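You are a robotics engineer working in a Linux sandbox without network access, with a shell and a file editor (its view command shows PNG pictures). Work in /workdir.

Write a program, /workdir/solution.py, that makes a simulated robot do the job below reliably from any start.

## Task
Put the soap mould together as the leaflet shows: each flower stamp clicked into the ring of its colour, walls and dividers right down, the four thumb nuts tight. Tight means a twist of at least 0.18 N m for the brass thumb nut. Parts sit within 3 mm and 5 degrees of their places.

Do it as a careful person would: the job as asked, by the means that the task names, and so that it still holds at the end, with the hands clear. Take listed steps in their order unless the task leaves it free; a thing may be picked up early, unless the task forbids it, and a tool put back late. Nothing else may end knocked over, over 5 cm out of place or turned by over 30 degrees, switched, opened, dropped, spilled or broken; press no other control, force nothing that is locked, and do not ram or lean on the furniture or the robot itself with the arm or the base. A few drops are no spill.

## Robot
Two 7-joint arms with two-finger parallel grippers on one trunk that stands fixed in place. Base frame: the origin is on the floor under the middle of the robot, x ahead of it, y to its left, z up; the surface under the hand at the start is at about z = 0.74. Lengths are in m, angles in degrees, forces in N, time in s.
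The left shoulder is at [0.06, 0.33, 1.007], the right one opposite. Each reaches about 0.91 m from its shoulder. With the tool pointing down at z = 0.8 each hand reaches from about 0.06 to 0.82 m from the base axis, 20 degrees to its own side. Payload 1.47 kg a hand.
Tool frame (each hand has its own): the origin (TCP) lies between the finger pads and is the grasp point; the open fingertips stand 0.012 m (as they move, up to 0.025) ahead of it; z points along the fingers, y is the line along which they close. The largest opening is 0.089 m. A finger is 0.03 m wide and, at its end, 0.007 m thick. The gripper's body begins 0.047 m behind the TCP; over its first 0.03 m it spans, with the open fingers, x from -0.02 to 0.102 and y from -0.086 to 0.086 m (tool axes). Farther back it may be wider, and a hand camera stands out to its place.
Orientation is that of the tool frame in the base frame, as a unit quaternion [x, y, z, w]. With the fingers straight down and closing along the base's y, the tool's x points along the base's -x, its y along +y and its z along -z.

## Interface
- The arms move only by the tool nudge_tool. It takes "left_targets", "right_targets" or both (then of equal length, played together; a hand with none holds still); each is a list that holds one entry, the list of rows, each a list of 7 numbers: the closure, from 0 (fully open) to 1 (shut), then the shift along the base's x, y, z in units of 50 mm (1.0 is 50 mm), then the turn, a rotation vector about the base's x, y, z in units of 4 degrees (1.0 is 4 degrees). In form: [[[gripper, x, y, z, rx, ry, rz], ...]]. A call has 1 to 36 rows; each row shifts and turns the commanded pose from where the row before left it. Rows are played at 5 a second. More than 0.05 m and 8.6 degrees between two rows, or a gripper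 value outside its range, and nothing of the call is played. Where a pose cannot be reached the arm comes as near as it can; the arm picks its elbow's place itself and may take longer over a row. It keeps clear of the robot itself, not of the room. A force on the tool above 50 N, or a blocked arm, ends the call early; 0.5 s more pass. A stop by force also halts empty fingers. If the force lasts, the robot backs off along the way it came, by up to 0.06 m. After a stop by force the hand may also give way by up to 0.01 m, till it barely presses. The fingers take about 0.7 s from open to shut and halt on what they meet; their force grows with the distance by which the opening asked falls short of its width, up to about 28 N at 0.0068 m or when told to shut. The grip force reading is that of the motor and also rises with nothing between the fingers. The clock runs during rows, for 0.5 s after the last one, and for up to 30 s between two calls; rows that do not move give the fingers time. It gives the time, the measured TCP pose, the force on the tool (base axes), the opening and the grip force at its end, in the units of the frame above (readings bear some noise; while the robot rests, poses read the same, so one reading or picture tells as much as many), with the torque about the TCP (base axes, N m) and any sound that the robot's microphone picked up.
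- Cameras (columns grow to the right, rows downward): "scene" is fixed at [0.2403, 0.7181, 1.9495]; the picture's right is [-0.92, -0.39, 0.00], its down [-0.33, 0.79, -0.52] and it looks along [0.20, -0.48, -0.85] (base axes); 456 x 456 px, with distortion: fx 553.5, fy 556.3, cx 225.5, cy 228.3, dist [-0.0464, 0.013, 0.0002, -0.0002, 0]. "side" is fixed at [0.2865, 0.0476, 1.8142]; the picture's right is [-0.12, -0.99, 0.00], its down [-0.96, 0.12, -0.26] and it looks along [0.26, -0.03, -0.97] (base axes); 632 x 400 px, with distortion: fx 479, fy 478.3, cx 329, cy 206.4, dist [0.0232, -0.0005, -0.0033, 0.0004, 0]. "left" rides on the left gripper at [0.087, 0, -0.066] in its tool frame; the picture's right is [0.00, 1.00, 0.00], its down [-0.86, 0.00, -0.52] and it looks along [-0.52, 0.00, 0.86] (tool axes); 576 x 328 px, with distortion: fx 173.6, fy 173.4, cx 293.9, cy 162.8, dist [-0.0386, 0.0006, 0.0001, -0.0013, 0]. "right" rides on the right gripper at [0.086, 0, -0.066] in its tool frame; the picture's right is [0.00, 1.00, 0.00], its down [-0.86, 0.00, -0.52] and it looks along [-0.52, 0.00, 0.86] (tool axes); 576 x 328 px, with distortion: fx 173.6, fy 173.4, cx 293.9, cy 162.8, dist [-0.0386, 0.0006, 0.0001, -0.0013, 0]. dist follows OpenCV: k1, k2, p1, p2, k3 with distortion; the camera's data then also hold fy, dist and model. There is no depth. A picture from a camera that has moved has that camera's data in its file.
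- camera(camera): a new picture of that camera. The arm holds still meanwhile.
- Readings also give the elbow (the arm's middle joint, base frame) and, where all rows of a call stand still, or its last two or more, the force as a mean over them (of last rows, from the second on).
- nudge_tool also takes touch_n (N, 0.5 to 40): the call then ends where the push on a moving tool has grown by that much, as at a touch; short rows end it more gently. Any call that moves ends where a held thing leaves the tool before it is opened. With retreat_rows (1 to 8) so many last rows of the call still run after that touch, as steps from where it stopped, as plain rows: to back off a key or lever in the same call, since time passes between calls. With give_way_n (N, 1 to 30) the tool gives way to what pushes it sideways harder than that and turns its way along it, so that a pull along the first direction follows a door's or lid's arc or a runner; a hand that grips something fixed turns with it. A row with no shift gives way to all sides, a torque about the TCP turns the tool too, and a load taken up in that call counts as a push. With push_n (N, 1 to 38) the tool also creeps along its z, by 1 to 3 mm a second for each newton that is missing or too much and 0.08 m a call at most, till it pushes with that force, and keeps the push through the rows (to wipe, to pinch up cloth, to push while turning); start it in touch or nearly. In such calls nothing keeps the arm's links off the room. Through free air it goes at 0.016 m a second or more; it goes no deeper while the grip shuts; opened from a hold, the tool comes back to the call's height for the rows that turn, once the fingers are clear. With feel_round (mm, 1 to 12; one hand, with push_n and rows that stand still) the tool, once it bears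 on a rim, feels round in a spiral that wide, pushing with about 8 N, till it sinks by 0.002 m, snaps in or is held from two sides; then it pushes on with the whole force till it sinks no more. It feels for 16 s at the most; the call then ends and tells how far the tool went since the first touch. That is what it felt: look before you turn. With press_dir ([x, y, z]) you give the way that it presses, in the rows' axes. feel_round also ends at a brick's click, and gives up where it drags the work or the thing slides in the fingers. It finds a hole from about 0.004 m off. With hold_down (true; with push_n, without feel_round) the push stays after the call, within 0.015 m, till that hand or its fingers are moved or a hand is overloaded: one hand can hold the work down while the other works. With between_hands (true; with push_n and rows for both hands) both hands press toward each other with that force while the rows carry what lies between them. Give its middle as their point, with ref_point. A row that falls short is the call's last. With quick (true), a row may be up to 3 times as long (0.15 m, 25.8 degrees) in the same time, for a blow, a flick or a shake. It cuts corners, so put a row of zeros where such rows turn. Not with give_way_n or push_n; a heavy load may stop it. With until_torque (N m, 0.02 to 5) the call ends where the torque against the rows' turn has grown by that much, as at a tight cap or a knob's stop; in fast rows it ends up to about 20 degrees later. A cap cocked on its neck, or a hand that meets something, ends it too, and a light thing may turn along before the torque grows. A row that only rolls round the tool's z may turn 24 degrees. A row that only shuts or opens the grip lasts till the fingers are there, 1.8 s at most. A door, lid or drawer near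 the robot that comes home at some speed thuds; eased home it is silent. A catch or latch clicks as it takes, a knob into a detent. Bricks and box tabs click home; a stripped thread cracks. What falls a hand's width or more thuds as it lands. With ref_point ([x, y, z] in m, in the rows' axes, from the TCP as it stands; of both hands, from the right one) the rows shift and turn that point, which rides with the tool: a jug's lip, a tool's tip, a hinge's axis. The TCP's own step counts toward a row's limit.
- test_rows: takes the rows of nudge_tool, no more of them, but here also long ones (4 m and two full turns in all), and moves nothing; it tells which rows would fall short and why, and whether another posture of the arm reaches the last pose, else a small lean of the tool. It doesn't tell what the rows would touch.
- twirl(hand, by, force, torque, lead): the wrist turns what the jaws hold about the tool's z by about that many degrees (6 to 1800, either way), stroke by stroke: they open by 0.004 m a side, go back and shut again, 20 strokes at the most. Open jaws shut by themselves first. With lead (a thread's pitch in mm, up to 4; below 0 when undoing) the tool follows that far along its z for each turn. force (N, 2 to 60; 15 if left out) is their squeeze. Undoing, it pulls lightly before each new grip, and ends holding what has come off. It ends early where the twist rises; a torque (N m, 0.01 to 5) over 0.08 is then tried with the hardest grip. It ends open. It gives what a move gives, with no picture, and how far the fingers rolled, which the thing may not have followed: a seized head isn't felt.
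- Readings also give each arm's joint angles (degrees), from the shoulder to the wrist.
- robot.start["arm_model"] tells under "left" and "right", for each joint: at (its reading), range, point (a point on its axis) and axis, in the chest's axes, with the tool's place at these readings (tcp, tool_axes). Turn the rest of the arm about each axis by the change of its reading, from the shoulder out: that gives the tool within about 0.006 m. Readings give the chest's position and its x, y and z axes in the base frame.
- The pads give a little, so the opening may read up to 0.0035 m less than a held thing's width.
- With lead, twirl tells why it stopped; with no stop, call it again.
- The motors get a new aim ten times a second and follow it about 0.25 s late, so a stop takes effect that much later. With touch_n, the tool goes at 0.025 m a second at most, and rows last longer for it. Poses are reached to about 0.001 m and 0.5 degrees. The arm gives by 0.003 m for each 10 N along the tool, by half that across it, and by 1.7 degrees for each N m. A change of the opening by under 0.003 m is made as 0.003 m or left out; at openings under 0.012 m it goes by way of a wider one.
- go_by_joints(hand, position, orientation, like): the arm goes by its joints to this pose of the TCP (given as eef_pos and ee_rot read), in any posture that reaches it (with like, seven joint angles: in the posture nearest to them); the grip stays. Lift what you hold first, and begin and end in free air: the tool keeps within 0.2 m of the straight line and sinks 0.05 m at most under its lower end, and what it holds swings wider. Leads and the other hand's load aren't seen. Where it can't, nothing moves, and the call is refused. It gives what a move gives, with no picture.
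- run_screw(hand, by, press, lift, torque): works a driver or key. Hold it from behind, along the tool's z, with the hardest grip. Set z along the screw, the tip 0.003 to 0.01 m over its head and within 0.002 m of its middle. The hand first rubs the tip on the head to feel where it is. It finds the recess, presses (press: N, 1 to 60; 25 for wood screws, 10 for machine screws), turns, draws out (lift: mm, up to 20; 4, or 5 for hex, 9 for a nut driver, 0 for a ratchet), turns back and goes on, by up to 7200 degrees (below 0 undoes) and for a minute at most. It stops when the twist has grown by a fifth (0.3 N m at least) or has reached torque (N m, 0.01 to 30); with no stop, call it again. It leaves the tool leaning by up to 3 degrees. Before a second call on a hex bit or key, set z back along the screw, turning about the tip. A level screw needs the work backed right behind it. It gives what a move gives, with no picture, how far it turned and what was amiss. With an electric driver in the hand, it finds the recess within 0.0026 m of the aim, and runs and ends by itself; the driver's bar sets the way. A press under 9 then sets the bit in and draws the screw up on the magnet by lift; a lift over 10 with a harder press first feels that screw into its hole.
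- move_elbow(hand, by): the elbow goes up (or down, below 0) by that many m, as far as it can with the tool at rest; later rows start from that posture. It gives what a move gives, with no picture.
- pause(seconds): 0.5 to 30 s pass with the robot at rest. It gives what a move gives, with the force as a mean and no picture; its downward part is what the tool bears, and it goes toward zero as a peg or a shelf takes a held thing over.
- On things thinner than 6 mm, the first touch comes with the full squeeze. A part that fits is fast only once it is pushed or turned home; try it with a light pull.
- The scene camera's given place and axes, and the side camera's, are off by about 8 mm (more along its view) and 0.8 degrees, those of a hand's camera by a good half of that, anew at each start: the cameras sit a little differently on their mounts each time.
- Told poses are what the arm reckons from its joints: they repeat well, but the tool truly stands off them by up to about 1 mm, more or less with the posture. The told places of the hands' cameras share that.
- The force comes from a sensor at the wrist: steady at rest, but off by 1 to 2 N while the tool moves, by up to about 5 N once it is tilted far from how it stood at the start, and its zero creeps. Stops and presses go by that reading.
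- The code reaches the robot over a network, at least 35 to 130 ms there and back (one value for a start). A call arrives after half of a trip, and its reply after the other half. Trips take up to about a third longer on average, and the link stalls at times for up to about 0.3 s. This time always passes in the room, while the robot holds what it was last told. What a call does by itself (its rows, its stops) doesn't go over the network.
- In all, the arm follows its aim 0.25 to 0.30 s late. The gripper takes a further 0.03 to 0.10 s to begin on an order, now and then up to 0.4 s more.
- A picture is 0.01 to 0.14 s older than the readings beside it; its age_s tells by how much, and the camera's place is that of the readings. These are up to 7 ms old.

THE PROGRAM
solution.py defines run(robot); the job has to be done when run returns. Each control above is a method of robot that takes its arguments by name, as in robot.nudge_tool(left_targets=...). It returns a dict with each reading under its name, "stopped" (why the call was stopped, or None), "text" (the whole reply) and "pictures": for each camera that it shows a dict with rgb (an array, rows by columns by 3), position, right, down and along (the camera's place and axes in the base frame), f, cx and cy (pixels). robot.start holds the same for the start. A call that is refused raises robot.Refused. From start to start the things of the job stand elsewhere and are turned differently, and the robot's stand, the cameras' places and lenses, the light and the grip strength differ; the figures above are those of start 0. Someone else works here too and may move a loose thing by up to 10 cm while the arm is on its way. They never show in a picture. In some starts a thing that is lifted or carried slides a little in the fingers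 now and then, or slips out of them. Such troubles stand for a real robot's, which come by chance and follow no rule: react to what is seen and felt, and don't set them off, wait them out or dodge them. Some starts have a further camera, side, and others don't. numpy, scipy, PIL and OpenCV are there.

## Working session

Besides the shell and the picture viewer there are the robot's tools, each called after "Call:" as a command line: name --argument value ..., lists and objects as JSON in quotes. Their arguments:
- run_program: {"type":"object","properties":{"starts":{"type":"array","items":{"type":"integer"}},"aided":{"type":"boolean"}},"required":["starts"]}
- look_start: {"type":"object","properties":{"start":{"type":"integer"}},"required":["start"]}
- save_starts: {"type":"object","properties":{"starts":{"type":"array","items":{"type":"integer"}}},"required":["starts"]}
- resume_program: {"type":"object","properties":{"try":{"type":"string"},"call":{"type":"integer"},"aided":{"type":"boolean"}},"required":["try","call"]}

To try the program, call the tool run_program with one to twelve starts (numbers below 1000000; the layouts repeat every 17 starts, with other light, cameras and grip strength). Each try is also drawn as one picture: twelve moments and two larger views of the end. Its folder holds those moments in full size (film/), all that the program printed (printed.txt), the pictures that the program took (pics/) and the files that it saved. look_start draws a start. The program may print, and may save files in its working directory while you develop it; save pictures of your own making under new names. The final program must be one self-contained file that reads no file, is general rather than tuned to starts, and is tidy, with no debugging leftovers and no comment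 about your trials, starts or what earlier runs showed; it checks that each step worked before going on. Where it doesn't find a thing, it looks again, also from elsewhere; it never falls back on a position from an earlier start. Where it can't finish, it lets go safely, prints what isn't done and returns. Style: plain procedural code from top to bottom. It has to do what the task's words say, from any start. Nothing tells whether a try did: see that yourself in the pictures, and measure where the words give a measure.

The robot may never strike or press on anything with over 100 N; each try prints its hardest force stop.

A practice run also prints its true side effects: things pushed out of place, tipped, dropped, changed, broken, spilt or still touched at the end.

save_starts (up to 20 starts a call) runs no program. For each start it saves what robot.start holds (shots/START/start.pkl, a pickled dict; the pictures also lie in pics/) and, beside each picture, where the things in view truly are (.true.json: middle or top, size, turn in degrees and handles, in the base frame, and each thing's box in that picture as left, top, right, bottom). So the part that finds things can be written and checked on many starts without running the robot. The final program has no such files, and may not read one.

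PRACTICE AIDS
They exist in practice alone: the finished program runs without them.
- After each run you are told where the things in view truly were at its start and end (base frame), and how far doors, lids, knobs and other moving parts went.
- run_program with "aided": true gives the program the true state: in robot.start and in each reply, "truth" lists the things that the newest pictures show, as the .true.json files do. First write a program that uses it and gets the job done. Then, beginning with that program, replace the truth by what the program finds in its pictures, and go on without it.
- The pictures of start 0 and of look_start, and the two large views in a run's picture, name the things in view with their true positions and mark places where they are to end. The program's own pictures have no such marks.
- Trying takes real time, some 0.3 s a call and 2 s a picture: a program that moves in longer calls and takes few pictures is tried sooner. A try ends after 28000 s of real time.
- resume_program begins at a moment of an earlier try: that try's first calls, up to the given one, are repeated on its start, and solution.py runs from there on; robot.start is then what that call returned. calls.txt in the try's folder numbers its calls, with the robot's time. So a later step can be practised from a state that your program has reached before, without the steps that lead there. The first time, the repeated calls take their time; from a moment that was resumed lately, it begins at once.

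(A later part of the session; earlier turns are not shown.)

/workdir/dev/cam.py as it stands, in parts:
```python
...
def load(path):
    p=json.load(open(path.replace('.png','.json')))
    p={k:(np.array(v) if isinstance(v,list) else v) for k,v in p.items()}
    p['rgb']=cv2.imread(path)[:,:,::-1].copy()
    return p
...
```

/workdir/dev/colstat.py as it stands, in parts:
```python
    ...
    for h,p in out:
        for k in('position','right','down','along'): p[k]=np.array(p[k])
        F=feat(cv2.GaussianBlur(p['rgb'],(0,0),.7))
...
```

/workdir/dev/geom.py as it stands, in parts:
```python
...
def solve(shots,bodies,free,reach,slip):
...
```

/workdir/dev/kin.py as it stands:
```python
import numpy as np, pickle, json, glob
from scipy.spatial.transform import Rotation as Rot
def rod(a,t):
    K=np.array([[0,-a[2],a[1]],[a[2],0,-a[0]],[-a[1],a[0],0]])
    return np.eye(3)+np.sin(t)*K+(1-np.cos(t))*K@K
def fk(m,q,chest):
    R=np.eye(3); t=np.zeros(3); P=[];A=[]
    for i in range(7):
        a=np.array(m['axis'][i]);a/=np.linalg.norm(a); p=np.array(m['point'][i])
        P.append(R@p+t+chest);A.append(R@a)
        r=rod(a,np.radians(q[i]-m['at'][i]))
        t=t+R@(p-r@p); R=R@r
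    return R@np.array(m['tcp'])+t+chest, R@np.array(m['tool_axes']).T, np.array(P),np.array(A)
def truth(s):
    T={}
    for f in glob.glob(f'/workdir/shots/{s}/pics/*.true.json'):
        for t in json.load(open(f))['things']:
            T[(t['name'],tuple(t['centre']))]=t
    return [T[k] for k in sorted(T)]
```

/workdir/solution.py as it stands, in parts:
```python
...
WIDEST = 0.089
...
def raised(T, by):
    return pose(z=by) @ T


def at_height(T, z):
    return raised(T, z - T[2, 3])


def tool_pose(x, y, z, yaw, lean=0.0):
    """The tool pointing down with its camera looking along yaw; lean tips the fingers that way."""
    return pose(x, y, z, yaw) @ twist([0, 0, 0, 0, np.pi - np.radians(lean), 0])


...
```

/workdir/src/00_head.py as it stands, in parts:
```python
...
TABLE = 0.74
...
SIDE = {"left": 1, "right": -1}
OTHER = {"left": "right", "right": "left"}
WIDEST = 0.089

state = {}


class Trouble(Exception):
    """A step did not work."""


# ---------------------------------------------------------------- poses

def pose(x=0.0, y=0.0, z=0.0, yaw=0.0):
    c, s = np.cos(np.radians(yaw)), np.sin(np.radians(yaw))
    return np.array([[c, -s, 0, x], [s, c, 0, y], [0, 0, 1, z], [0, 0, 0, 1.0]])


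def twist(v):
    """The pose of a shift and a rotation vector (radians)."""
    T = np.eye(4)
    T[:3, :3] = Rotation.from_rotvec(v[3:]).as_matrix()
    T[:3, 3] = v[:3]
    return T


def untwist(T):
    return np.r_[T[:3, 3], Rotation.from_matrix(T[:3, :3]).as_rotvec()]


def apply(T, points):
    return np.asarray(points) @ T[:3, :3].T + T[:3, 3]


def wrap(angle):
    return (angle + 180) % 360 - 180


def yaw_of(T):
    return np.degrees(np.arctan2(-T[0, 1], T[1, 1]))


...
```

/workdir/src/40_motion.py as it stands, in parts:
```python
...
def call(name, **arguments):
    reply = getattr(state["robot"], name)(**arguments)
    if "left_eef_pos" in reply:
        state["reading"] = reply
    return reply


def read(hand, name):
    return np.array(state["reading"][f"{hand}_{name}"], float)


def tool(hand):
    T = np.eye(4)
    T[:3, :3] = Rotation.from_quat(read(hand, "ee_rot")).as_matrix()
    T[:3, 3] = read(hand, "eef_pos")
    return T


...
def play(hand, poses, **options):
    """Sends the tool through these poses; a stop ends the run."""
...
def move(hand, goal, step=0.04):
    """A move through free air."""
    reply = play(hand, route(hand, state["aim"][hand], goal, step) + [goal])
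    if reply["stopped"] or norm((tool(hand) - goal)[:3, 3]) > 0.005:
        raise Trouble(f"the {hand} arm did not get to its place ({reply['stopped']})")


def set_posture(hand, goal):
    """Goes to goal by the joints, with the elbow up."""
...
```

```bash
cd /workdir && cat > src/10_shapes.py <<'E'
# ---------------------------------------------------------------- the shapes of the parts
# An edge point is a row: place (3), direction (3), whether it is a printed line, the edge's number.

def line(a, b):
    a, b = np.array(a, float), np.array(b, float)
    length = norm(b - a)
    count = int(np.clip(length / 0.0033, 2, 60))
    margin = min(0.0015 / length, 0.35)
    along = np.linspace(margin, 1 - margin, count)[:, None]
    return np.c_[a + (b - a) * along, np.tile((b - a) / length, (count, 1)), np.zeros(count)]


def circle(x, y, z, radius, count, printed=False):
    t = np.arange(count) * 2 * np.pi / count
    return np.c_[x + radius * np.cos(t), y + radius * np.sin(t), z + 0 * t,
                 -np.sin(t), np.cos(t), 0 * t, printed + 0 * t]


def prism(corners, low, high, upright=False):
    place = (lambda p, h: (p[0], h, p[1])) if upright else (lambda p, h: (p[0], p[1], h))
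    return [line(place(p, g), place(q, h)) for a, b in zip(corners, corners[1:] + corners[:1])
            for p, g, q, h in ((a, low, b, low), (a, high, b, high), (a, low, a, high))]


def notched(length, width, cuts):
    """A rectangle (half sizes) with cuts (place, half width, depth) in its upper side: corners, solid tiles."""
    corners = [(-length, -width), (length, -width), (length, width)]
    for x, w, d in cuts[::-1]:
        corners += [(x + w, width), (x + w, width - d), (x - w, width - d), (x - w, width)]
    ends = [-length] + [v for x, w, d in cuts for v in (x - w, x + w)] + [length]
    tiles = [(a, -width, b, width) for a, b in zip(ends[::2], ends[1::2])]
    return corners + [(-length, width)], tiles + [(-length, -width, length, width - d) for _, _, d in cuts[:1]]


def shape(edges, boxes=(), posts=()):
    """Edges to look for; boxes (two corners) and posts (x, y, radius, height) that hide what is behind."""
    return {"edges": np.vstack([np.c_[e, np.full(len(e), i)] for i, e in enumerate(edges)]),
            "boxes": np.reshape(boxes, (-1, 6)), "posts": np.reshape(posts, (-1, 4))}


def wall_shape(length, width, cuts, holes=()):
    corners, tiles = notched(length, width, cuts)
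    return shape(prism(corners, 0, WALL) + [circle(x, 0, WALL, 0.0045, 16) for x in holes],
                 [(a, b, 0, c, d, WALL) for a, b, c, d in tiles])


def divider_shape(length, notches, up):
    corners, tiles = notched(length, WALL / 2, [(x, 0.002, 0.023) for x in notches])
    return shape(prism([(x, WALL / 2 + up * z) for x, z in corners], -0.0015, 0.0015, upright=True),
                 [(a, -0.0015, WALL / 2 + min(up * b, up * d), c, 0.0015, WALL / 2 + max(up * b, up * d))
                  for a, b, c, d in tiles])


def bar_shape():
    half = [(0.1025, -0.017), (0.1025, 0.017), (0.076, 0.017), (0.076, 0.027)]
    return shape(prism(half + [(-x, y) for x, y in half[::-1]], 0, BAR)
                 + [circle(x, 0, BAR, 0.0045, 16) for x in (-STUD_Y, STUD_Y)],
                 [(-0.1025, -0.017, 0, 0.1025, 0.017, BAR), (-0.076, 0, 0, 0.076, 0.027, BAR)])


def board_shape():
    sheet = notched(0.081, 0.079, [])[0]
    return shape(prism(notched(0.1297, 0.1047, [])[0], -0.02, -0.001)
                 + [line((*a, 0), (*b, 0)) for a, b in zip(sheet, sheet[1:] + sheet[:1])]
                 + [circle(x, y, 0, 0.0189, 32, printed=True) for x, y in RINGS],
                 [(-0.1297, -0.1047, -0.02, 0.1297, 0.1047, -0.001)], [(x, y, 0.004, STUD) for x, y in STUDS])


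def make_shapes():
    return {
        "board": board_shape(),
        "side wall": wall_shape(0.122, 0.009, [(-0.087, 0.0065, 0.005), (-0.0275, 0.002, 0.005),
                                               (0.0275, 0.002, 0.005), (0.087, 0.0065, 0.005)], (-STUD_X, STUD_X)),
        "end wall": wall_shape(0.083, 0.006, [(0, 0.002, 0.005)]),
        "long divider": divider_shape(0.0855, (-0.0275, 0.0275), 1),
        "cross divider": divider_shape(0.083, (0,), -1),
        "bar": bar_shape(),
        "stamp": shape([circle(0, 0, z, 0.017, 40) for z in (0, STAMP)], posts=[(0, 0, 0.017, STAMP)]),
        "nut": shape([circle(0, 0, NUT, 0.0125, 32), circle(0, 0, NUT, 0.0042, 16)], posts=[(0, 0, 0.0125, NUT)]),
    }


E
cat > src/20_edges.py <<'E'
# ---------------------------------------------------------------- measuring by edges

def make_shot(hand, picture):
    told = np.eye(4)
    told[:3, :3] = Rotation.from_matrix(np.array([picture[k] for k in ("right", "down", "along")]).T).as_matrix()
    told[:3, 3] = picture["position"]
    image = np.asarray(picture["rgb"], np.float32)
    dark = (cv2.GaussianBlur(image.max(2), (0, 0), 1) < 72).astype(np.uint8)
    dark[:185] = 0
    dark = cv2.morphologyEx(dark, cv2.MORPH_OPEN, np.ones((5, 5), np.uint8))
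    dark[305:] = 1
    regions = cv2.connectedComponents(dark)[1]
    gripper = cv2.dilate((regions == regions[-1, 0]).astype(np.uint8), np.ones((9, 9), np.uint8))
    return {"hand": hand, "image": image, "clear": gripper == 0, "told": told, "dist": picture["dist"],
            "f": np.array([picture["f"], picture["fy"]]), "c": np.array([picture["cx"], picture["cy"]])}


def eye(shot):
    return shot["told"] @ state["mount"][shot["hand"]]


def pixels(shot, points):
    """Where points, given in the camera's frame, lie in the picture."""
    x, y = (points[:, :2] / np.maximum(points[:, 2:], 1e-4)).T
    k1, k2, p1, p2, k3 = shot["dist"]
    r = np.minimum(x * x + y * y, 6)
    gain = 1 + r * (k1 + r * (k2 + r * k3))
    return np.c_[x * gain + 2 * p1 * x * y + p2 * (r + 2 * x * x),
                 y * gain + 2 * p2 * x * y + p1 * (r + 2 * y * y)] * shot["f"] + shot["c"]


def project(shot, points):
    return pixels(shot, apply(inv(eye(shot)), points))


def hidden(points, origin, bodies):
    """Which of the points the bodies hide from origin."""
    out = np.zeros(len(points), bool)
    for body in bodies:
        form, back = state["shapes"][body["kind"]], inv(body["pose"])
        a = apply(back, origin)
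        d = apply(back, points) - a
        d[np.abs(d) < 1e-9] = 1e-9
        t0, t1 = (form["boxes"][:, None, :3] + 1e-4 - a) / d, (form["boxes"][:, None, 3:] - 1e-4 - a) / d
        low, high = np.minimum(t0, t1).max(2), np.maximum(t0, t1).min(2)
        out |= ((low < high) & (low < 1) & (high > 0)).any(0)
        for x, y, radius, height in form["posts"]:
            e = a[:2] - (x, y)
            square, dot = (d[:, :2] ** 2).sum(1), d[:, :2] @ e
            root = np.sqrt(np.maximum(dot ** 2 - square * (e @ e - (radius - 1e-4) ** 2), 0))
            t0, t1 = (1e-4 - a[2]) / d[:, 2], (height - 1e-4 - a[2]) / d[:, 2]
            low = np.maximum((-dot - root) / square, np.minimum(t0, t1))
            high = np.minimum((-dot + root) / square, np.maximum(t0, t1))
            out |= (low < high) & (low < 1) & (high > 0)
    return out


def in_picture(shot, uv):
    inside = (uv > 3).all(1) & (uv < np.array(shot["clear"].shape[::-1]) - 4).all(1)
    inside[inside] = shot["clear"][tuple(np.rint(uv[inside]).astype(int).T[::-1])]
    return inside


def visible_edges(shot, body):
    """The body's edge points that show and have no edge close beside them, with their pixels and normals."""
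    form, camera = state["shapes"][body["kind"]], eye(shot)
    origin = apply(inv(body["pose"]), camera[:3, 3])
    edges = [form["edges"]]
    for x, y, radius, height in form["posts"]:
        toward = np.arctan2(origin[1] - y, origin[0] - x)
        spread = np.arccos(radius / max(radius, np.hypot(origin[0] - x, origin[1] - y)))
        for angle in (toward - spread, toward + spread):
            foot = (x + radius * np.cos(angle), y + radius * np.sin(angle))
            rim = line((*foot, 0), (*foot, height))
            edges.append(np.c_[rim, np.full(len(rim), -len(edges))])
    edges = np.vstack(edges)
    T = inv(camera) @ body["pose"]
    points = apply(T, edges[:, :3])
    uv = pixels(shot, points)
    along = pixels(shot, points + 1e-4 * edges[:, 3:6] @ T[:3, :3].T) - uv
    length = norm(along, axis=1) + 1e-9
    normal = np.c_[-along[:, 1], along[:, 0]] / length[:, None]
    i = np.flatnonzero(in_picture(shot, uv) & (points[:, 2] > 0.02) & (length * points[:, 2] > 2e-5 * shot["f"][0]))
    near = [b for b in state["bodies"] if b is not body and norm((b["pose"] - body["pose"])[:2, 3]) < 0.25]
    i = i[~hidden(apply(body["pose"], edges[i, :3]), camera[:3, 3], near + [body])]
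    if len(i) > 1:
        a, b = i[cKDTree(uv[i]).query_pairs(7, output_type="ndarray").T]
        apart = np.abs(((uv[b] - uv[a]) * normal[a]).sum(1))
        close = (edges[a, 7] != edges[b, 7]) & (np.abs((normal[a] * normal[b]).sum(1)) > 0.9) & (0.3 < apart) & (apart < 3)
        i = np.setdiff1d(i, np.r_[a[close], b[close]])
    return edges[i], uv[i], normal[i]


def seek_edges(shot, edges, uv, normal, reach):
    """How far along its normal the picture's edge lies from each point (px), and how strong it is."""
    steps = np.arange(-reach - 2.5, reach + 2.6, 0.5)
    profile = 0
    for aside in (-0.8, 0, 0.8):
        q = ((uv + aside * normal[:, ::-1] * (1, -1))[:, None] + steps[:, None] * normal[:, None]).astype(np.float32)
        profile = profile + cv2.remap(shot["image"], q[..., 0], q[..., 1], cv2.INTER_CUBIC,
                                      borderMode=cv2.BORDER_REPLICATE) / 3
    top = profile.max((1, 2), keepdims=True) + 1
    p = (np.maximum(profile, 0) / top) ** 2.1 * top / 1.45  # blur is symmetric only in linear light
    step = norm(p[:, 6:-2] + p[:, 5:-3] - p[:, 3:-5] - p[:, 2:-6], axis=2) / 3
    dip = np.maximum((p[:, 8:] + p[:, :-8] - p[:, 3:-5] - p[:, 5:-3]).sum(2), 0) / 5
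    strength, steps = np.where(edges[:, 6:7] > 0, dip, step), steps[5:-5]
    middle = strength[:, 1:-1]
    score = middle * ((middle >= strength[:, :-2]) & (middle > strength[:, 2:])) * np.exp(-(steps / reach) ** 2)
    rows, best = np.arange(len(uv)), score.argmax(1)
    a, b, c = (strength[rows, best + k] for k in range(3))
    return steps[best] + 0.25 * (a - c) / np.minimum(a - 2 * b + c, -1e-6), np.where(score[rows, best] > 0, b, 0)


def agreement(shots, body):
    """The share of the body's visible edge points that the pictures confirm, and the number of these points."""
    good = total = 0
    for shot in shots:
        edges, uv, normal = visible_edges(shot, body)
        if len(uv):
            offset, strength = seek_edges(shot, edges, uv, normal, 2)
            good, total = good + ((np.abs(offset) < 0.8) & (strength > 5)).sum(), total + len(uv)
    return good / max(total, 1), total


def fit(shots, groups, reaches, mounts=()):
    """Moves the groups till their edges match the pictures.

    A group is (bodies that move as one, how far off they may be: mm and degrees about the first one's axes).
    The cameras' mounts of the hands in mounts are fitted along with them.
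    """
    spread = np.ravel([s for _, s in groups] + [(5, 5, 5, 0.6, 0.6, 0.6)] * len(mounts))
    spread = spread * np.tile([1e-3] * 3 + [np.pi / 180] * 3, len(spread) // 6)
    moved = np.zeros(len(spread))
    for reach in reaches:
        found = []
        for shot in shots:
            for g, (bodies, _) in enumerate(groups):
                for body in bodies:
                    edges, uv, normal = visible_edges(shot, body)
                    if len(uv):
                        offset, strength = seek_edges(shot, edges, uv, normal, reach)
                        k = strength > 5
                        found.append((shot, g, apply(inv(bodies[0]["pose"]) @ body["pose"], edges[k, :3]),
                                      (uv + normal * offset[:, None])[k], normal[k],
                                      np.hypot(0.15, 3 / strength[k]) * max(1, reach / 2)))
        for _ in range(4):
            matrix, pull = np.diag(spread ** -2), -moved / spread ** 2
            for shot, g, local, seen, normal, sigma in found:
                T = inv(eye(shot)) @ groups[g][0][0]["pose"]
                points = apply(T, local)
                uv = pixels(shot, points)
                error = ((seen - uv) * normal).sum(1)
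                slope = np.stack([((pixels(shot, points + d) - uv) * normal).sum(1) / 1e-5 for d in np.eye(3) * 1e-5], 1)
                J, columns = np.c_[slope @ T[:3, :3], np.cross(local, slope @ T[:3, :3])], 6 * g + np.arange(6)
                if shot["hand"] in mounts:
                    J = np.c_[J, -slope, -np.cross(points, slope)]
                    columns = np.r_[columns, 6 * (len(groups) + mounts.index(shot["hand"])) + np.arange(6)]
                weight = 1 / (3 * sigma ** 2 + 1.33 * error ** 2)
                matrix[np.ix_(columns, columns)] += J.T @ (J * weight[:, None])
                pull[columns] += J.T @ (weight * error)
            change = np.linalg.solve(matrix, pull)
            moved += change
            for g, (bodies, _) in enumerate(groups):
                motion = bodies[0]["pose"] @ twist(change[6 * g:6 * g + 6]) @ inv(bodies[0]["pose"])
                for body in bodies:
                    body["pose"] = motion @ body["pose"]
            for m, hand in enumerate(mounts, len(groups)):
                state["mount"][hand] = state["mount"][hand] @ twist(change[6 * m:6 * m + 6])


E
cat > src/30_find.py <<'E'
# ---------------------------------------------------------------- finding things by colour

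def tint(rgb):
    """Red and blue against green, in logarithms."""
    level = np.log(rgb + 4)
    return level[..., ::2] - level[..., 1:2]


def learn_table_tint(hand, shots):
    """The table's colour is what this camera's colours are judged against."""
    x, y = np.mgrid[0.4:0.8:0.005, -0.5:0.5:0.005].reshape(2, -1)
    samples = []
    for shot in shots:
        uv = project(shot, np.c_[x, y, TABLE + 0 * x])
        column, row = np.rint(uv[in_picture(shot, uv)]).astype(int).T
        samples.append(tint(shot["image"][row, column]))
    samples = np.vstack(samples)
    counts, reds, blues = np.histogram2d(*samples.T, bins=60, range=[(-0.6, 0.6)] * 2)
    i, j = np.unravel_index(cv2.GaussianBlur(counts, (0, 0), 1).argmax(), counts.shape)
    state["table tint"][hand] = np.median(samples[norm(samples - (reds[i] + 0.01, blues[j] + 0.01), axis=1) < 0.06], 0)


def colour_map(shot, colour):
    if "colours" not in shot:
        tints = tint(cv2.GaussianBlur(shot["image"], (0, 0), 0.6)) - state["table tint"][shot["hand"]]
        distance = np.stack([norm(tints - centre, axis=2) for centre in TINTS.values()])
        shot["colours"] = np.where(distance.min(0) < 0.25, distance.argmin(0), -1)
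    return (shot["colours"] == list(TINTS).index(colour)).astype(np.float32)


def footprints(shots, colour, heights):
    """A map of the table: how surely something of that colour stands at each cell and spans these heights."""
    x, y = np.meshgrid(MAP_CORNER[0] + 5 * CELL * (np.arange(90) + 0.4), MAP_CORNER[1] + 5 * CELL * (np.arange(160) + 0.4))
    total, weights = 0, 1e-3
    for shot in shots:
        inside = weight = 1
        for z in heights:
            points = apply(inv(eye(shot)), np.c_[x.ravel(), y.ravel(), np.full(x.size, z)])
            uv, distance = (cv2.resize(v.reshape(*x.shape, -1).astype(np.float32), None, fx=5, fy=5)
                            for v in (pixels(shot, points), norm(points, axis=1)))
            inside = inside * cv2.remap(colour_map(shot, colour), uv, None, cv2.INTER_LINEAR)
            weight = weight * cv2.remap(shot["clear"].astype(np.float32), uv, None, cv2.INTER_LINEAR)
        weight = weight * (0.3 / np.maximum(distance, 0.2)) ** 4
        total, weights = total + weight * inside, weights + weight
    return np.float32(total / (weights + 0.02))


def candidates(shots, kind, colour, count):
    """The best places for a thing of this kind, as (score, x, y, yaw)."""
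    length, width, heights = OUTLINES[kind]
    evidence = footprints(shots, colour, heights)
    size = int(np.hypot(length, width) / 2 / CELL) + 8
    x, y = np.meshgrid(*[np.arange(-size, size + 1) * CELL] * 2)
    best, best_yaw = np.full(evidence.shape, -1.0), np.zeros(evidence.shape)
    for yaw in range(0, 180, 3) if length > width else [0]:
        u, v = np.abs(apply(pose(yaw=-yaw), np.dstack([x, y, 0 * x])).transpose(2, 0, 1)[:2])
        outside = np.maximum(u - length / 2, v - width / 2) if length > width else np.hypot(u, v) - length / 2
        if kind == "board":
            outside = np.maximum(outside, 0.08 - np.maximum(u, v))
        inner, band = outside < 0, (0.004 < outside) & (outside < 0.012)
        score = cv2.filter2D(evidence, -1, np.float32(inner / inner.sum() - band / band.sum()))
        best_yaw[score > best] = yaw
        best = np.maximum(best, score)
    found = []
    cells = np.dstack(np.meshgrid(np.arange(best.shape[1]), np.arange(best.shape[0]), [0]))
    cells = cells * CELL + (*MAP_CORNER, 0)
    while len(found) < count and best.max() > 0.2:
        k = np.unravel_index(best.argmax(), best.shape)
        found.append((best[k], *cells[k][:2], best_yaw[k]))
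        u, v, _ = np.abs(apply(inv(pose(*cells[k], best_yaw[k])), cells)).transpose(2, 0, 1)
        best[(u < length * 0.7) & (v < width / 2 + 0.016)] = -1
    return found


E
python3 - <<'E'
s=open('/workdir/src/00_head.py').read()
s=s.replace('''WIDEST = 0.089
''','''WIDEST = 0.089
WRIST_SPARE = -6

# The kit: heights, and places in the frame of the board's top.
BOARD, WALL, BAR, STAMP, NUT, STUD, RACK = 0.02, 0.045, 0.012, 0.0112, 0.0163, 0.066, 0.008
STUD_X, STUD_Y = 0.108, 0.0875
STUDS = [(x, y) for x in (-STUD_X, STUD_X) for y in (-STUD_Y, STUD_Y)]
RINGS = [(x, y) for x in (-0.055, 0, 0.055) for y in (-0.04, 0.04)]

# Colours as red and blue against green (logarithms), less the table's.
TINTS = {"table": (0, 0), "white": (0.15, 0.07), "yellow": (0.3, -0.4), "brown": (0.41, -0.13), "pale": (0.26, -0.1),
         "blue": (-0.08, 0.27), "orange": (0.48, -0.5), "purple": (0.41, 0.52), "green": (-0.24, -0.29)}
# Length and width of each kind on the table's map, and the heights at which its colour shows.
OUTLINES = {"board": (0.26, 0.21, [0.76]), "side wall": (0.244, 0.016, [0.747, 0.783]),
            "end wall": (0.166, 0.012, [0.745, 0.783]), "bar": (0.205, 0.04, [0.75]),
            "long divider": (0.171, 0.005, [0.762, 0.79]), "cross divider": (0.166, 0.005, [0.762, 0.79]),
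            "stamp": (0.034, 0.034, [0.743, 0.75]), "nut": (0.025, 0.025, [0.746, 0.754])}
CELL, MAP_CORNER = 0.002, (0.15, -0.8)
''')
open('/workdir/src/00_head.py','w').write(s)
E
cat > dev/lib.py <<'E'
import glob,pickle,time,sys
src=''.join(open(f).read() for f in sorted(glob.glob('/workdir/src/*.py')))
exec(compile(src,'all_src','exec'))
from kin import truth
np.set_printoptions(precision=2,suppress=True,linewidth=170)
def reset():
    state.update(shapes=make_shapes(),bodies=[],mount={h:np.eye(4) for h in SIDE}); state['table tint']={}
def mm(T): return untwist(T)*([1000]*3+[57.296]*3)
def draw(s,bodies,sc=3,flip=True):
    im=cv2.resize(s['image'][:,:,::-1].clip(0,255).astype(np.uint8),None,fx=sc,fy=sc,interpolation=cv2.INTER_CUBIC)
    for b in bodies:
        E,uv,n=visible_edges(s,b)
        if not len(uv): continue
        off,g=seek_edges(s,E,uv,n,2)
        for p,o,gg in zip(uv,off,g):
            cv2.circle(im,tuple(np.rint(((p+.5)*sc-.5)*16).astype(int)),14,(255,0,0) if gg<=5 else (0,255,0) if abs(o)<.8 else (0,0,255),-1,cv2.LINE_AA,4)
    return im[::-1,::-1].copy() if flip else im
def tposes(T):
    out=[]
    for t in T:
        x,y,z=t['centre']; a=t['yaw']; n=t['name']
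        k='board' if 'board' in n else 'side wall' if 'side' in n else 'end wall' if 'end' in n else 'bar' if 'bar' in n else 'long divider' if 'long div' in n else 'cross divider' if 'cross' in n else 'stamp'
        P=pose(x,y,.76 if k=='board' else t['foot_top_z'][0],a)
        if k=='bar': P=P@pose(yaw=90)
        out.append((k,n,P))
    return out
E
cat > dev/t_find.py <<'E'
from lib import *
for s in range(17,26):
    reset(); t0=time.time()
    out,_=pickle.load(open(f'../runs/008_start{s}/survey.pkl','rb')); T=tposes(truth(s%17))
    shots=[make_shot(h,p) for h,p in out]
    for h in SIDE: learn_table_tint(h,[q for q in shots if q['hand']==h])
    c=candidates(shots,'board','brown',2); b=dict(kind='board',pose=pose(c[0][1],c[0][2],.76,c[0][3])); state['bodies']=[b]
    fit(shots,[([b],(20,20,.01,.01,.01,5))],(10,10,7,5,3,2,2),['left','right'])
    tb=[P for k,n,P in T if k=='board'][0]
    print(s,'board',[round(q[0],2) for q in c],(b['pose']-tb)[:2,3]*1000,round(wrap(2*(yaw_of(b['pose'])-yaw_of(tb)))/2,1),np.array(agreement(shots,b)),*[mm(m) for m in state['mount'].values()])
    for kind,col,n in (('side wall','white',2),('end wall','blue',2),('bar','pale',2),('cross divider','yellow',3),('stamp','orange',2),('stamp','purple',2),('stamp','green',2),('nut','yellow',4)):
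        c=candidates(shots,kind,col,n+2); r=[]
        for sc,x,y,a in c:
            e=min([np.hypot(P[0,3]-x,P[1,3]-y) for k,nn,P in T if k[-5:]==kind[-5:] and (kind!='stamp' or col in nn)]+[9])
            r.append('%.2f/%s'%(sc,'%.0f'%(e*1000) if e<9 else '(%.2f,%.2f)'%(x,y)))
        print('   ',kind[:5],col[:3],*r,end=' |')
    print(' t',round(time.time()-t0))
E
cd dev && python3 t_find.py
```

```text
17 board [np.float64(0.69), np.float64(0.26)] [-0.02 -0.9 ] -0.3 [   0.86 6015.  ] [ 3.6  -1.59 -4.9  -0.    0.23 -0.3 ] [ 4.68  2.49 13.84  0.05  0.25 -0.41]
    side  whi 0.91/1 0.86/1 0.42/401 0.42/292 |    end w blu 0.82/0 0.81/1 0.22/116 0.21/93 |    bar pal 0.89/2 0.86/1 0.44/547 0.37/584 |    cross yel 0.51/2 0.47/4 0.47/1 |    stamp ora 0.66/1 0.63/1 0.36/408 |    stamp pur 0.89/1 0.87/2 |    stamp gre 0.96/1 0.95/1 0.46/544 0.35/538 |    nut yel 0.71/(0.46,-0.37) 0.68/(0.46,0.02) 0.60/(0.59,-0.29) 0.53/(0.52,-0.13) 0.35/(0.74,0.25) 0.33/(0.66,0.32) | t 8
18 board [np.float64(0.67), np.float64(0.25)] [0.1  0.12] 0.2 [   0.85 6153.  ] [ 4.26 -4.16 -9.1  -0.03 -0.08 -0.36] [ 4.8   4.28 -5.49  0.22  0.27 -0.56]
    side  whi 0.85/2 0.76/1 0.52/306 0.43/287 |    end w blu 0.94/2 0.94/3 0.26/115 0.26/114 |    bar pal 0.88/1 0.83/1 0.43/324 0.41/335 |    cross yel 0.55/2 0.54/2 0.50/0 0.22/341 0.21/362 |    stamp ora 0.69/0 0.57/1 0.31/451 |    stamp pur 0.87/1 0.82/1 |    stamp gre 0.94/0 0.94/1 0.37/491 0.34/504 |    nut yel 0.71/(0.43,-0.36) 0.68/(0.44,-0.04) 0.65/(0.43,0.04) 0.63/(0.53,-0.43) 0.36/(0.58,0.42) 0.35/(1.05,0.42) | t 7
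19 board [np.float64(0.78), np.float64(0.28)] [ 0.28 -0.26] 0.2 [   0.88 5776.  ] [ 2.9  -1.98 -7.69 -0.38 -0.1   0.14] [ 1.82 -0.55  3.41 -0.32  0.39 -0.15]
    side  whi 0.69/1 0.69/1 0.48/254 0.46/399 |    end w blu 0.97/2 0.92/1 0.26/115 0.25/116 |    bar pal 0.88/1 0.80/1 0.50/460 0.43/801 |    cross yel 0.53/3 0.50/2 0.45/1 0.44/678 0.42/375 |    stamp ora 0.73/1 0.64/2 0.25/478 |    stamp pur 0.90/2 0.89/0 |    stamp gre 0.96/1 0.95/0 0.27/507 |    nut yel 0.68/(0.43,0.00) 0.63/(0.33,-0.03) 0.58/(1.05,0.37) 0.49/(1.02,0.24) 0.48/(1.00,-0.37) 0.45/(1.00,-0.31) | t 7
20 board [np.float64(0.8), np.float64(0.28)] [ 0.5  -0.55] -0.3 [   0.87 5773.  ] [-3.05  2.16  5.97 -0.14  0.23 -0.21] [ 1.92  3.52 -0.34  0.19  0.15  0.3 ]
    side  whi 0.93/1 0.92/1 0.44/314 0.39/302 |    end w blu 0.96/1 0.95/4 0.28/62 0.27/113 |    bar pal 0.83/1 0.76/3 0.47/681 0.38/701 |    cross yel 0.61/1 0.55/4 0.46/3 |    stamp ora 0.66/0 0.64/1 0.20/468 |    stamp pur 0.89/0 0.88/1 |    stamp gre 0.95/1 0.95/1 |    nut yel 0.72/(0.52,-0.02) 0.57/(0.48,-0.09) 0.55/(0.50,-0.44) 0.55/(0.43,-0.51) 0.44/(0.83,0.17) 0.37/(0.82,0.20) | t 8
21 board [np.float64(0.81), np.float64(0.27)] [-0.21 -0.36] -0.2 [   0.85 5494.  ] [ 3.81 -3.57  0.49 -0.25 -0.5  -0.19] [ 4.39  0.56 -5.74  0.1   0.02 -0.77]
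    side  whi 0.90/1 0.81/1 0.46/362 0.43/366 |    end w blu 0.94/1 0.90/2 0.25/115 0.23/119 |    bar pal 0.91/1 0.88/2 0.37/466 0.34/628 |    cross yel 0.57/5 0.57/5 0.53/5 0.24/817 |    stamp ora 0.68/1 0.61/2 0.24/493 |    stamp pur 0.85/0 0.82/0 0.32/609 |    stamp gre 0.95/1 0.92/1 0.29/580 0.29/651 |    nut yel 0.73/(0.45,-0.29) 0.69/(0.46,-0.38) 0.58/(0.36,0.08) 0.39/(1.05,-0.27) 0.32/(0.33,0.16) 0.28/(1.05,-0.42) | t 8
22 board [np.float64(0.82), np.float64(0.29)] [0.03 0.21] -0.2 [   0.86 4976.  ] [ 0.61 -1.75  2.14  0.3   0.09 -0.46] [-1.16  0.67 -2.7  -0.2  -0.11 -0.19]
    side  whi 0.87/0 0.85/1 0.42/331 0.42/414 |    end w blu 0.85/1 0.84/1 0.24/116 0.23/117 |    bar pal 0.89/2 0.80/1 0.40/622 0.34/791 |    cross yel 0.68/4 0.68/1 0.66/6 0.22/115 |    stamp ora 0.76/1 0.67/1 0.30/382 |    stamp pur 0.86/1 0.86/1 |    stamp gre 0.97/1 0.97/1 0.33/631 0.28/547 |    nut yel 0.69/(0.57,-0.27) 0.68/(0.50,0.24) 0.60/(0.45,0.09) 0.57/(0.72,-0.24) 0.28/(0.64,0.38) 0.28/(0.61,0.44) | t 9
23 board [np.float64(0.83), np.float64(0.29)] [-0.92  0.18] 0.1 [   0.85 5642.  ] [-1.97 -4.59 -2.75 -0.14  0.14  0.04] [ 2.77 -2.97  2.22 -0.08  0.03 -0.1 ]
    side  whi 0.92/1 0.90/0 0.46/369 0.44/478 |    end w blu 0.91/1 0.90/1 0.30/545 0.28/454 |    bar pal 0.89/2 0.84/3 0.41/575 0.35/527 |    cross yel 0.50/8 0.50/3 0.45/4 |    stamp ora 0.63/1 0.57/1 |    stamp pur 0.90/1 0.89/1 |    stamp gre 0.97/1 0.96/2 0.47/463 0.40/429 |    nut yel 0.69/(0.53,0.06) 0.69/(0.52,0.01) 0.62/(0.66,-0.39) 0.41/(0.56,-0.52) 0.31/(0.74,0.19) 0.30/(0.63,0.28) | t 10
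24 board [np.float64(0.66), np.float64(0.24)] [-0.25  0.13] -0.1 [   0.87 5444.  ] [  6.25   1.4  -10.15  -0.12  -0.42   0.26] [ 0.82  2.52 -1.63 -0.55 -0.12 -0.25]
    side  whi 0.88/3 0.84/2 0.44/367 0.40/336 |    end w blu 0.93/2 0.93/2 0.27/115 0.26/86 |    bar pal 0.89/1 0.84/1 0.42/542 0.37/582 |    cross yel 0.57/1 0.49/2 0.45/4 |    stamp ora 0.73/1 0.72/1 0.42/501 0.22/528 |    stamp pur 0.89/1 0.88/1 0.25/533 |    stamp gre 0.97/1 0.97/1 0.52/622 0.35/649 |    nut yel 0.75/(0.55,0.13) 0.69/(0.51,-0.42) 0.67/(0.58,-0.42) 0.66/(0.47,0.08) 0.37/(0.74,0.24) 0.32/(0.73,0.27) | t 10
25 board [np.float64(0.77), np.float64(0.26)] [ 0.98 -0.45] 0.3 [   0.88 5755.  ] [-0.36 -2.39 -3.52 -0.11 -0.12  0.03] [-2.76 -3.01 -8.22 -0.21  0.1   0.1 ]
    side  whi 0.94/1 0.89/2 0.43/373 0.42/359 |    end w blu 0.92/3 0.90/1 0.26/106 0.24/69 |    bar pal 0.92/2 0.84/2 0.44/517 0.38/518 |    cross yel 0.59/4 0.47/1 0.39/4 |    stamp ora 0.71/1 0.54/2 0.39/488 0.25/497 |    stamp pur 0.88/1 0.86/0 0.41/582 0.21/573 |    stamp gre 0.96/1 0.95/1 0.49/528 0.29/534 |    nut yel 0.73/(0.62,-0.39) 0.69/(0.45,0.01) 0.67/(0.44,0.11) 0.64/(0.52,-0.47) 0.36/(0.71,0.27) 0.33/(0.79,0.23) | t 11
```

```bash
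cd /workdir && cat >> src/40_motion.py <<'E'
def settle(hand, goal):
    """Corrects the aim till the tool reads goal; a small hop gets each correction past the arm's dead band."""
    for _ in range(4):
        miss = untwist(inv(tool(hand)) @ goal)
        if norm(miss[:2]) < 0.00022 and abs(miss[2]) < 0.0005 and np.degrees(norm(miss[3:])) < 0.15:
            break
        aim = state["aim"][hand] @ twist(miss)
        play(hand, [raised(aim, 0.003), aim, aim])


def set_opening(hand, width):
    state["closure"][hand] = float(np.clip(1 - width / WIDEST, 0, 1))
    return play(hand, [state["aim"][hand]] * 2)


def look(hand):
    return make_shot(hand, call("camera", camera=hand)["pictures"][hand])


E
cat > dev/h_dev.py <<'E'
import pickle, time
np.set_printoptions(precision=2,suppress=True,linewidth=200)
def mm(T): return untwist(T)*([1000]*3+[57.296]*3)
def P(T): return '(%.1f %.1f %.1f y%.2f)'%(*(T[:3,3]*1000),yaw_of(T))
def say(tag,hand,r=None):
    r=r or state['reading']
    print('t%.0f'%r['t'],tag,P(tool(hand)),'aim-',mm(inv(tool(hand))@state['aim'][hand]),'F',read(hand,'wrist_force'),'M',read(hand,'moment'),'o%.1f'%(read(hand,'opening')*1000),'g',read(hand,'finger_force'),'|',r['stopped'],'|',extra(r))
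def extra(r):
    return ' / '.join(l for l in r['text'].split('\n') if not l.startswith(('left_','right_','t:','chest','pictures')))[:330]
def begin(robot):
    state.update(robot=robot,reading=robot.start,shapes=make_shapes(),bodies=[],mount={h:np.eye(4) for h in SIDE}); state['table tint']={}
    state['aim']={h:tool(h) for h in SIDE}; state['closure']={h:0. for h in SIDE}
def park(h): 
    move(h,at_height(state['aim'][h],1.02)); move(h,tool_pose(.40,.42*SIDE[h],1.05,270*SIDE[h]))
def save(name='state.pkl'):
    pickle.dump({k:v for k,v in state.items() if k not in('robot',)},open(name,'wb'))
def restore(robot,path):
    state.update(pickle.load(open(path,'rb'))); state['robot']=robot
def survey():
    shots=[]
    for h,s in SIDE.items(): set_posture(h,tool_pose(.42,.38*s,1.02,110*s))
    for h,s in SIDE.items():
        for i,(x,y,z,yaw) in enumerate(((.58,.30,1.02,90),(.66,.36,1.0,180),(.60,.10,1.0,200),(.56,.15,1.02,280))):
            move(h,tool_pose(x,y*s,z,yaw*s)); shots.append(look(h))
        park(h)
    for h in SIDE: learn_table_tint(h,[q for q in shots if q['hand']==h])
    c=candidates(shots,'board','brown',1); b=dict(kind='board',pose=pose(c[0][1],c[0][2],.76,c[0][3])); state['bodies']=[b]; state['board']=b
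    fit(shots,[([b],(20,20,.01,.01,.01,5))],(10,10,7,5,3,2,2),['left','right'])
    x,y=b['pose'][:2,3]; cal=[]
    for h,s in SIDE.items():
        for yaw,z in ((250,.90),(170,.93),(90,.90),(20,.93)):
            T=tool_pose(x,y,z,yaw*s); move(h,at_height(T,1.0)) if yaw==250 else 0; move(h,T); cal.append(look(h))
        park(h)
    print('far mounts',*[mm(m) for m in state['mount'].values()])
    fit(cal+shots,[([b],(20,20,.01,.01,.01,5))],(4,3,2,2),['left','right'])
    print('near mounts',*[mm(m) for m in state['mount'].values()],P(b['pose']))
    for kind,col,n in (('side wall','white',2),('end wall','blue',2),('bar','pale',2),('cross divider','yellow',3),('stamp','orange',2),('stamp','purple',2),('stamp','green',2),('nut','yellow',4)):
        for sc,x,y,a in candidates(shots,kind,col,n):
            state['bodies'].append(dict(kind=kind,colour=col,pose=pose(x,y,TABLE+(RACK if 'div' in kind else 0),a)))
    d=sorted([b for b in state['bodies'] if 'div' in b['kind']],key=lambda b:b['pose'][0,3]); d[0]['kind']='long divider'
    for b in state['bodies'][1:]:
        fit(shots,[([b],(5,5,.01,.01,.01,3 if b['kind'] not in('stamp','nut') else .01))],(3,2,2))
        print(b['kind'],b['colour'],P(b['pose']),np.array(agreement(shots,b)))
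    state['shots']=shots; state['cal']=cal
E
cat > dev/build.sh <<'E'
#!/bin/sh
cd /workdir; cat src/*.py "$@" > solution.py; python3 -m py_compile solution.py
E
chmod +x dev/build.sh
cat > dev/t1.py <<'E'
def run(robot):
    begin(robot); t0=time.time(); survey(); save(); print('real',time.time()-t0, 'text:',state['reading']['text'], list(state['reading']))
    h='left'; B=state['board']['pose']
    T=tool_pose(.40,.12,.80,180); move(h,at_height(T,1.0)); move(h,T)
    for o in (.089,.06,.045,.034,.025,.018,.012,.003):
        set_opening(h,o); T=tool_pose(.40,.12,.775,180); move(h,T)
        z0=read(h,'wrist_force')
        r=play(h,[raised(T,-.001*k) for k in range(1,30)],touch_n=3)
        print('zero',z0); say('touch %.3f'%o,h)
        a=state['aim'][h]; play(h,[raised(a,-.001),raised(a,-.002)]+[raised(a,-.002)]*2); say('   +2mm',h)
        move(h,tool_pose(.40,.12,.785,180)); say('   up',h)
    move(h,at_height(T,.88)); T=tool_pose(*apply(B,[.0275,0,0])[:2],.795,180); move(h,at_height(T,.88)); move(h,T)
    r=play(h,[raised(T,-.001*k) for k in range(1,30)],touch_n=3); say('board',h)
    a=state['aim'][h]; play(h,[raised(a,-.001),raised(a,-.002)]+[raised(a,-.002)]*2); say('   +2mm',h)
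    park(h)
E
dev/build.sh dev/h_dev.py dev/t1.py
```

```text
(no output)
```

Call:
run_program --starts '[11]'

```text
start 11: the program crashed; ended at 93 s after 48 calls; force stops 0; side effects: mould side is still touched; picture: runs/010_start11/film.png
truly, at the start (base frame, m): soap mould board middle [0.555, -0.018, 0.783], turned 90.0 degrees; long side wall middle [0.398, 0.283, 0.762], turned -78.0 degrees; blue end wall middle [0.58, -0.202, 0.762], turned -175.0 degrees; wooden clamp bar middle [0.746, -0.373, 0.746], turned 99.0 degrees; long side wall middle [0.514, 0.288, 0.762], turned -100.0 degrees; blue end wall middle [0.666, -0.279, 0.762], turned 0.0 degrees; wooden clamp bar middle [0.6, -0.519, 0.746], turned -116.0 degrees; long divider with two notches middle [0.604, 0.238, 0.77], turned -78.0 degrees; cross divider with one notch middle [0.66, 0.25, 0.77], turned -78.0 degrees; cross divider with one notch middle [0.717, 0.262, 0.77], turned -78.0 degrees; orange flower stamp middle [0.325, -0.237, 0.747], turned 71.0 degrees; orange flower stamp middle [0.38, -0.39, 0.747], turned -98.0 degrees; purple flower stamp middle [0.367, -0.332, 0.747], turned -82.0 degrees; purple flower stamp middle [0.414, -0.208, 0.747], turned 163.0 degrees; green flower stamp middle [0.32, -0.393, 0.747], turned 120.0 degrees; green flower stamp middle [0.472, -0.278, 0.747], turned -105.0 degrees
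truly, at the end (base frame, m): soap mould board middle [0.555, -0.018, 0.783], turned 90.0 degrees; long side wall middle [0.403, 0.254, 0.762], turned -79.0 degrees; blue end wall middle [0.58, -0.202, 0.762], turned -175.0 degrees; wooden clamp bar middle [0.746, -0.373, 0.746], turned 99.0 degrees; long side wall middle [0.514, 0.288, 0.762], turned -100.0 degrees; blue end wall middle [0.666, -0.279, 0.762], turned 0.0 degrees; wooden clamp bar middle [0.6, -0.519, 0.746], turned -116.0 degrees; long divider with two notches middle [0.604, 0.238, 0.77], turned -78.0 degrees; cross divider with one notch middle [0.66, 0.25, 0.77], turned -78.0 degrees; cross divider with one notch middle [0.717, 0.262, 0.77], turned -78.0 degrees; orange flower stamp middle [0.325, -0.237, 0.747], turned 71.0 degrees; orange flower stamp middle [0.38, -0.39, 0.747], turned -98.0 degrees; purple flower stamp middle [0.367, -0.332, 0.747], turned -82.0 degrees; purple flower stamp middle [0.414, -0.208, 0.747], turned 163.0 degrees; green flower stamp middle [0.32, -0.393, 0.747], turned 120.0 degrees; green flower stamp middle [0.472, -0.278, 0.747], turned -105.0 degrees
 0.76 339.  ]
cross divider yellow (716.9 262.4 748.0 y101.95) [  0.75 321.  ]
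long divider yellow (603.8 237.9 748.0 y102.23) [  0.8 256. ]
stamp orange (325.0 -236.8 740.0 y-0.00) [  0.94 142.  ]
stamp orange (380.7 -389.0 740.0 y-0.00) [  0.95 164.  ]
stamp purple (415.2 -207.4 740.0 y0.00) [  0.86 112.  ]
stamp purple (367.4 -331.6 740.0 y-0.00) [  0.82 131.  ]
stamp green (472.0 -277.6 740.0 y0.00) [  0.96 178.  ]
stamp green (320.1 -392.9 740.0 y-0.00) [  0.96 145.  ]
nut yellow (361.1 -16.5 740.0 y0.00) [ 0.95 74.  ]
nut yellow (480.5 -372.8 740.0 y-0.00) [  0.97 113.  ]
nut yellow (392.4 -119.9 740.0 y-0.00) [ 0.98 65.  ]
nut yellow (365.6 -455.8 740.0 y-0.00) [ 0.92 36.  ]
real 53.79046416282654 text: t: 79.1
left_eef_pos: [0.3995, 0.42, 1.0471]
left_ee_rot: [0.708, 0.706, 0.0, 0.001]
left_wrist_force: [0.2, -0.1, 0.0]
left_moment: [0.0, 0.04, 0.0]
left_opening: 0.0888
left_finger_force: 0.0
left_joint angles: [-32.0, -25.9, 13.8, 127.8, 6.2, 77.4, 68.9]
left_elbow: [-0.0032, 0.2762, 1.2928]
right_eef_pos: [0.3988, -0.4213, 1.0489]
right_ee_rot: [0.708, -0.707, 0.0, -0.003]
right_wrist_force: [0.0, 0.2, -0.2]
right_moment: [-0.03, -0.01, -0.01]
right_opening: 0.0888
right_finger_force: 0.1
right_joint angles: [-29.4, -25.7, 11.4, 127.7, 5.3, 77.5, 69.7]
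right_elbow: [-0.0051, -0.2811, 1.2931]
right joints allow a turn about the tool's z of: [170.0, -320.0]
chest position: [0.0002, -0.0, 1.0069]
chest axes: [[1.0, 0.0, 0.0], [0.0, 1.0, 0.0], [0.0, 0.0, 1.0]] ['stopped', 'text', 't', 'left_eef_pos', 'left_ee_rot', 'left_wrist_force', 'left_moment', 'left_opening', 'left_finger_force', 'left_joint angles', 'left_elbow', 'right_eef_pos', 'right_ee_rot', 'right_wrist_force', 'right_moment', 'right_opening', 'right_finger_force', 'right_joint angles', 'right_elbow', "right joints allow a turn about the tool's z of", 'chest position', 'chest axes', 'pictures']
Traceback (most recent call last):
  File "solution.py", line 554, in run
    set_opening(h,o); T=tool_pose(.40,.12,.775,180); move(h,T)
                                                     ~~~~^^^^^
  File "solution.py", line 474, in move
    raise Trouble(f"the {hand} arm did not get to its place ({reply['stopped']})")
<run_path>.Trouble: the left arm did not get to its place (None)
```

```bash
cd /workdir && tail -8 runs/010_start11/calls.txt | cut -c1-150; head -4 runs/010_start11/printed.txt; ls -la runs/010_start11; cat > dev/t1.py <<'E'
def run(robot):
    restore(robot,'/workdir/runs/010_start11/state.pkl')
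    h='left'; B=state['board']['pose']
    T=tool_pose(.375,.08,.80,270); move(h,at_height(T,1.0)); move(h,T)
    for o in (.089,.06,.045,.034,.025,.018,.012,.003):
        set_opening(h,o); T=at_height(T,.775); move(h,T)
        z0=read(h,'wrist_force')
        r=play(h,[raised(T,-.001*k) for k in range(1,30)],touch_n=3)
        print('zero',z0); say('touch %.3f'%o,h)
        a=state['aim'][h]; play(h,[raised(a,-.001),raised(a,-.002)]+[raised(a,-.002)]*2); say('   +2mm',h)
        move(h,at_height(T,.785)); say('   up',h)
    move(h,at_height(T,.88)); T=tool_pose(*apply(B,[.0275,0,0])[:2],.795,180); move(h,at_height(T,.88)); move(h,T)
    r=play(h,[raised(T,-.001*k) for k in range(1,30)],touch_n=3); say('board',h)
    a=state['aim'][h]; play(h,[raised(a,-.001),raised(a,-.002)]+[raised(a,-.002)]*2); say('   +2mm',h)
    park(h)
E
dev/build.sh dev/h_dev.py dev/t1.py
```

```text
41 70.2 s nudge_tool
42 70.4 s camera
43 71.9 s nudge_tool
44 79.1 s nudge_tool
45 89.4 s nudge_tool
46 91.3 s nudge_tool
47 92.3 s nudge_tool
48 93.3 s nudge_tool
far mounts [ 1.87  2.58 -1.14 -0.84 -0.15  0.29] [-0.57  3.27 -1.42  0.01 -0.11  0.4 ]
near mounts [ 1.73  5.56 -2.07 -0.42 -0.19  0.24] [-1.48  3.61 -2.22  0.04  0.02  0.42] (555.6 -17.6 760.0 y90.27)
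side wall white (514.0 288.0 740.0 y80.16) [   0.79 1097.  ]
side wall white (397.6 283.2 740.0 y101.86) [  0.79 873.  ]
total 51648
drwxr-xr-x  4 agent agent     4096 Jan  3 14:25 .
drwxr-xr-x 19 agent agent     4096 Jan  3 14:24 ..
-rw-r--r--  1 agent agent      933 Jan  1  1970 calls.txt
drwxr-xr-x  2 agent agent     4096 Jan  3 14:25 film
-rw-r--r--  1 agent agent  1238636 Jan  1  1970 film.png
drwxr-xr-x  2 agent agent     4096 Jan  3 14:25 pics
-rw-r--r--  1 agent agent     3094 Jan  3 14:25 printed.txt
-rw-r--r--  1 agent agent    27723 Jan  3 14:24 solution.py
-rw-r--r--  1 agent agent 51591415 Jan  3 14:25 state.pkl
```

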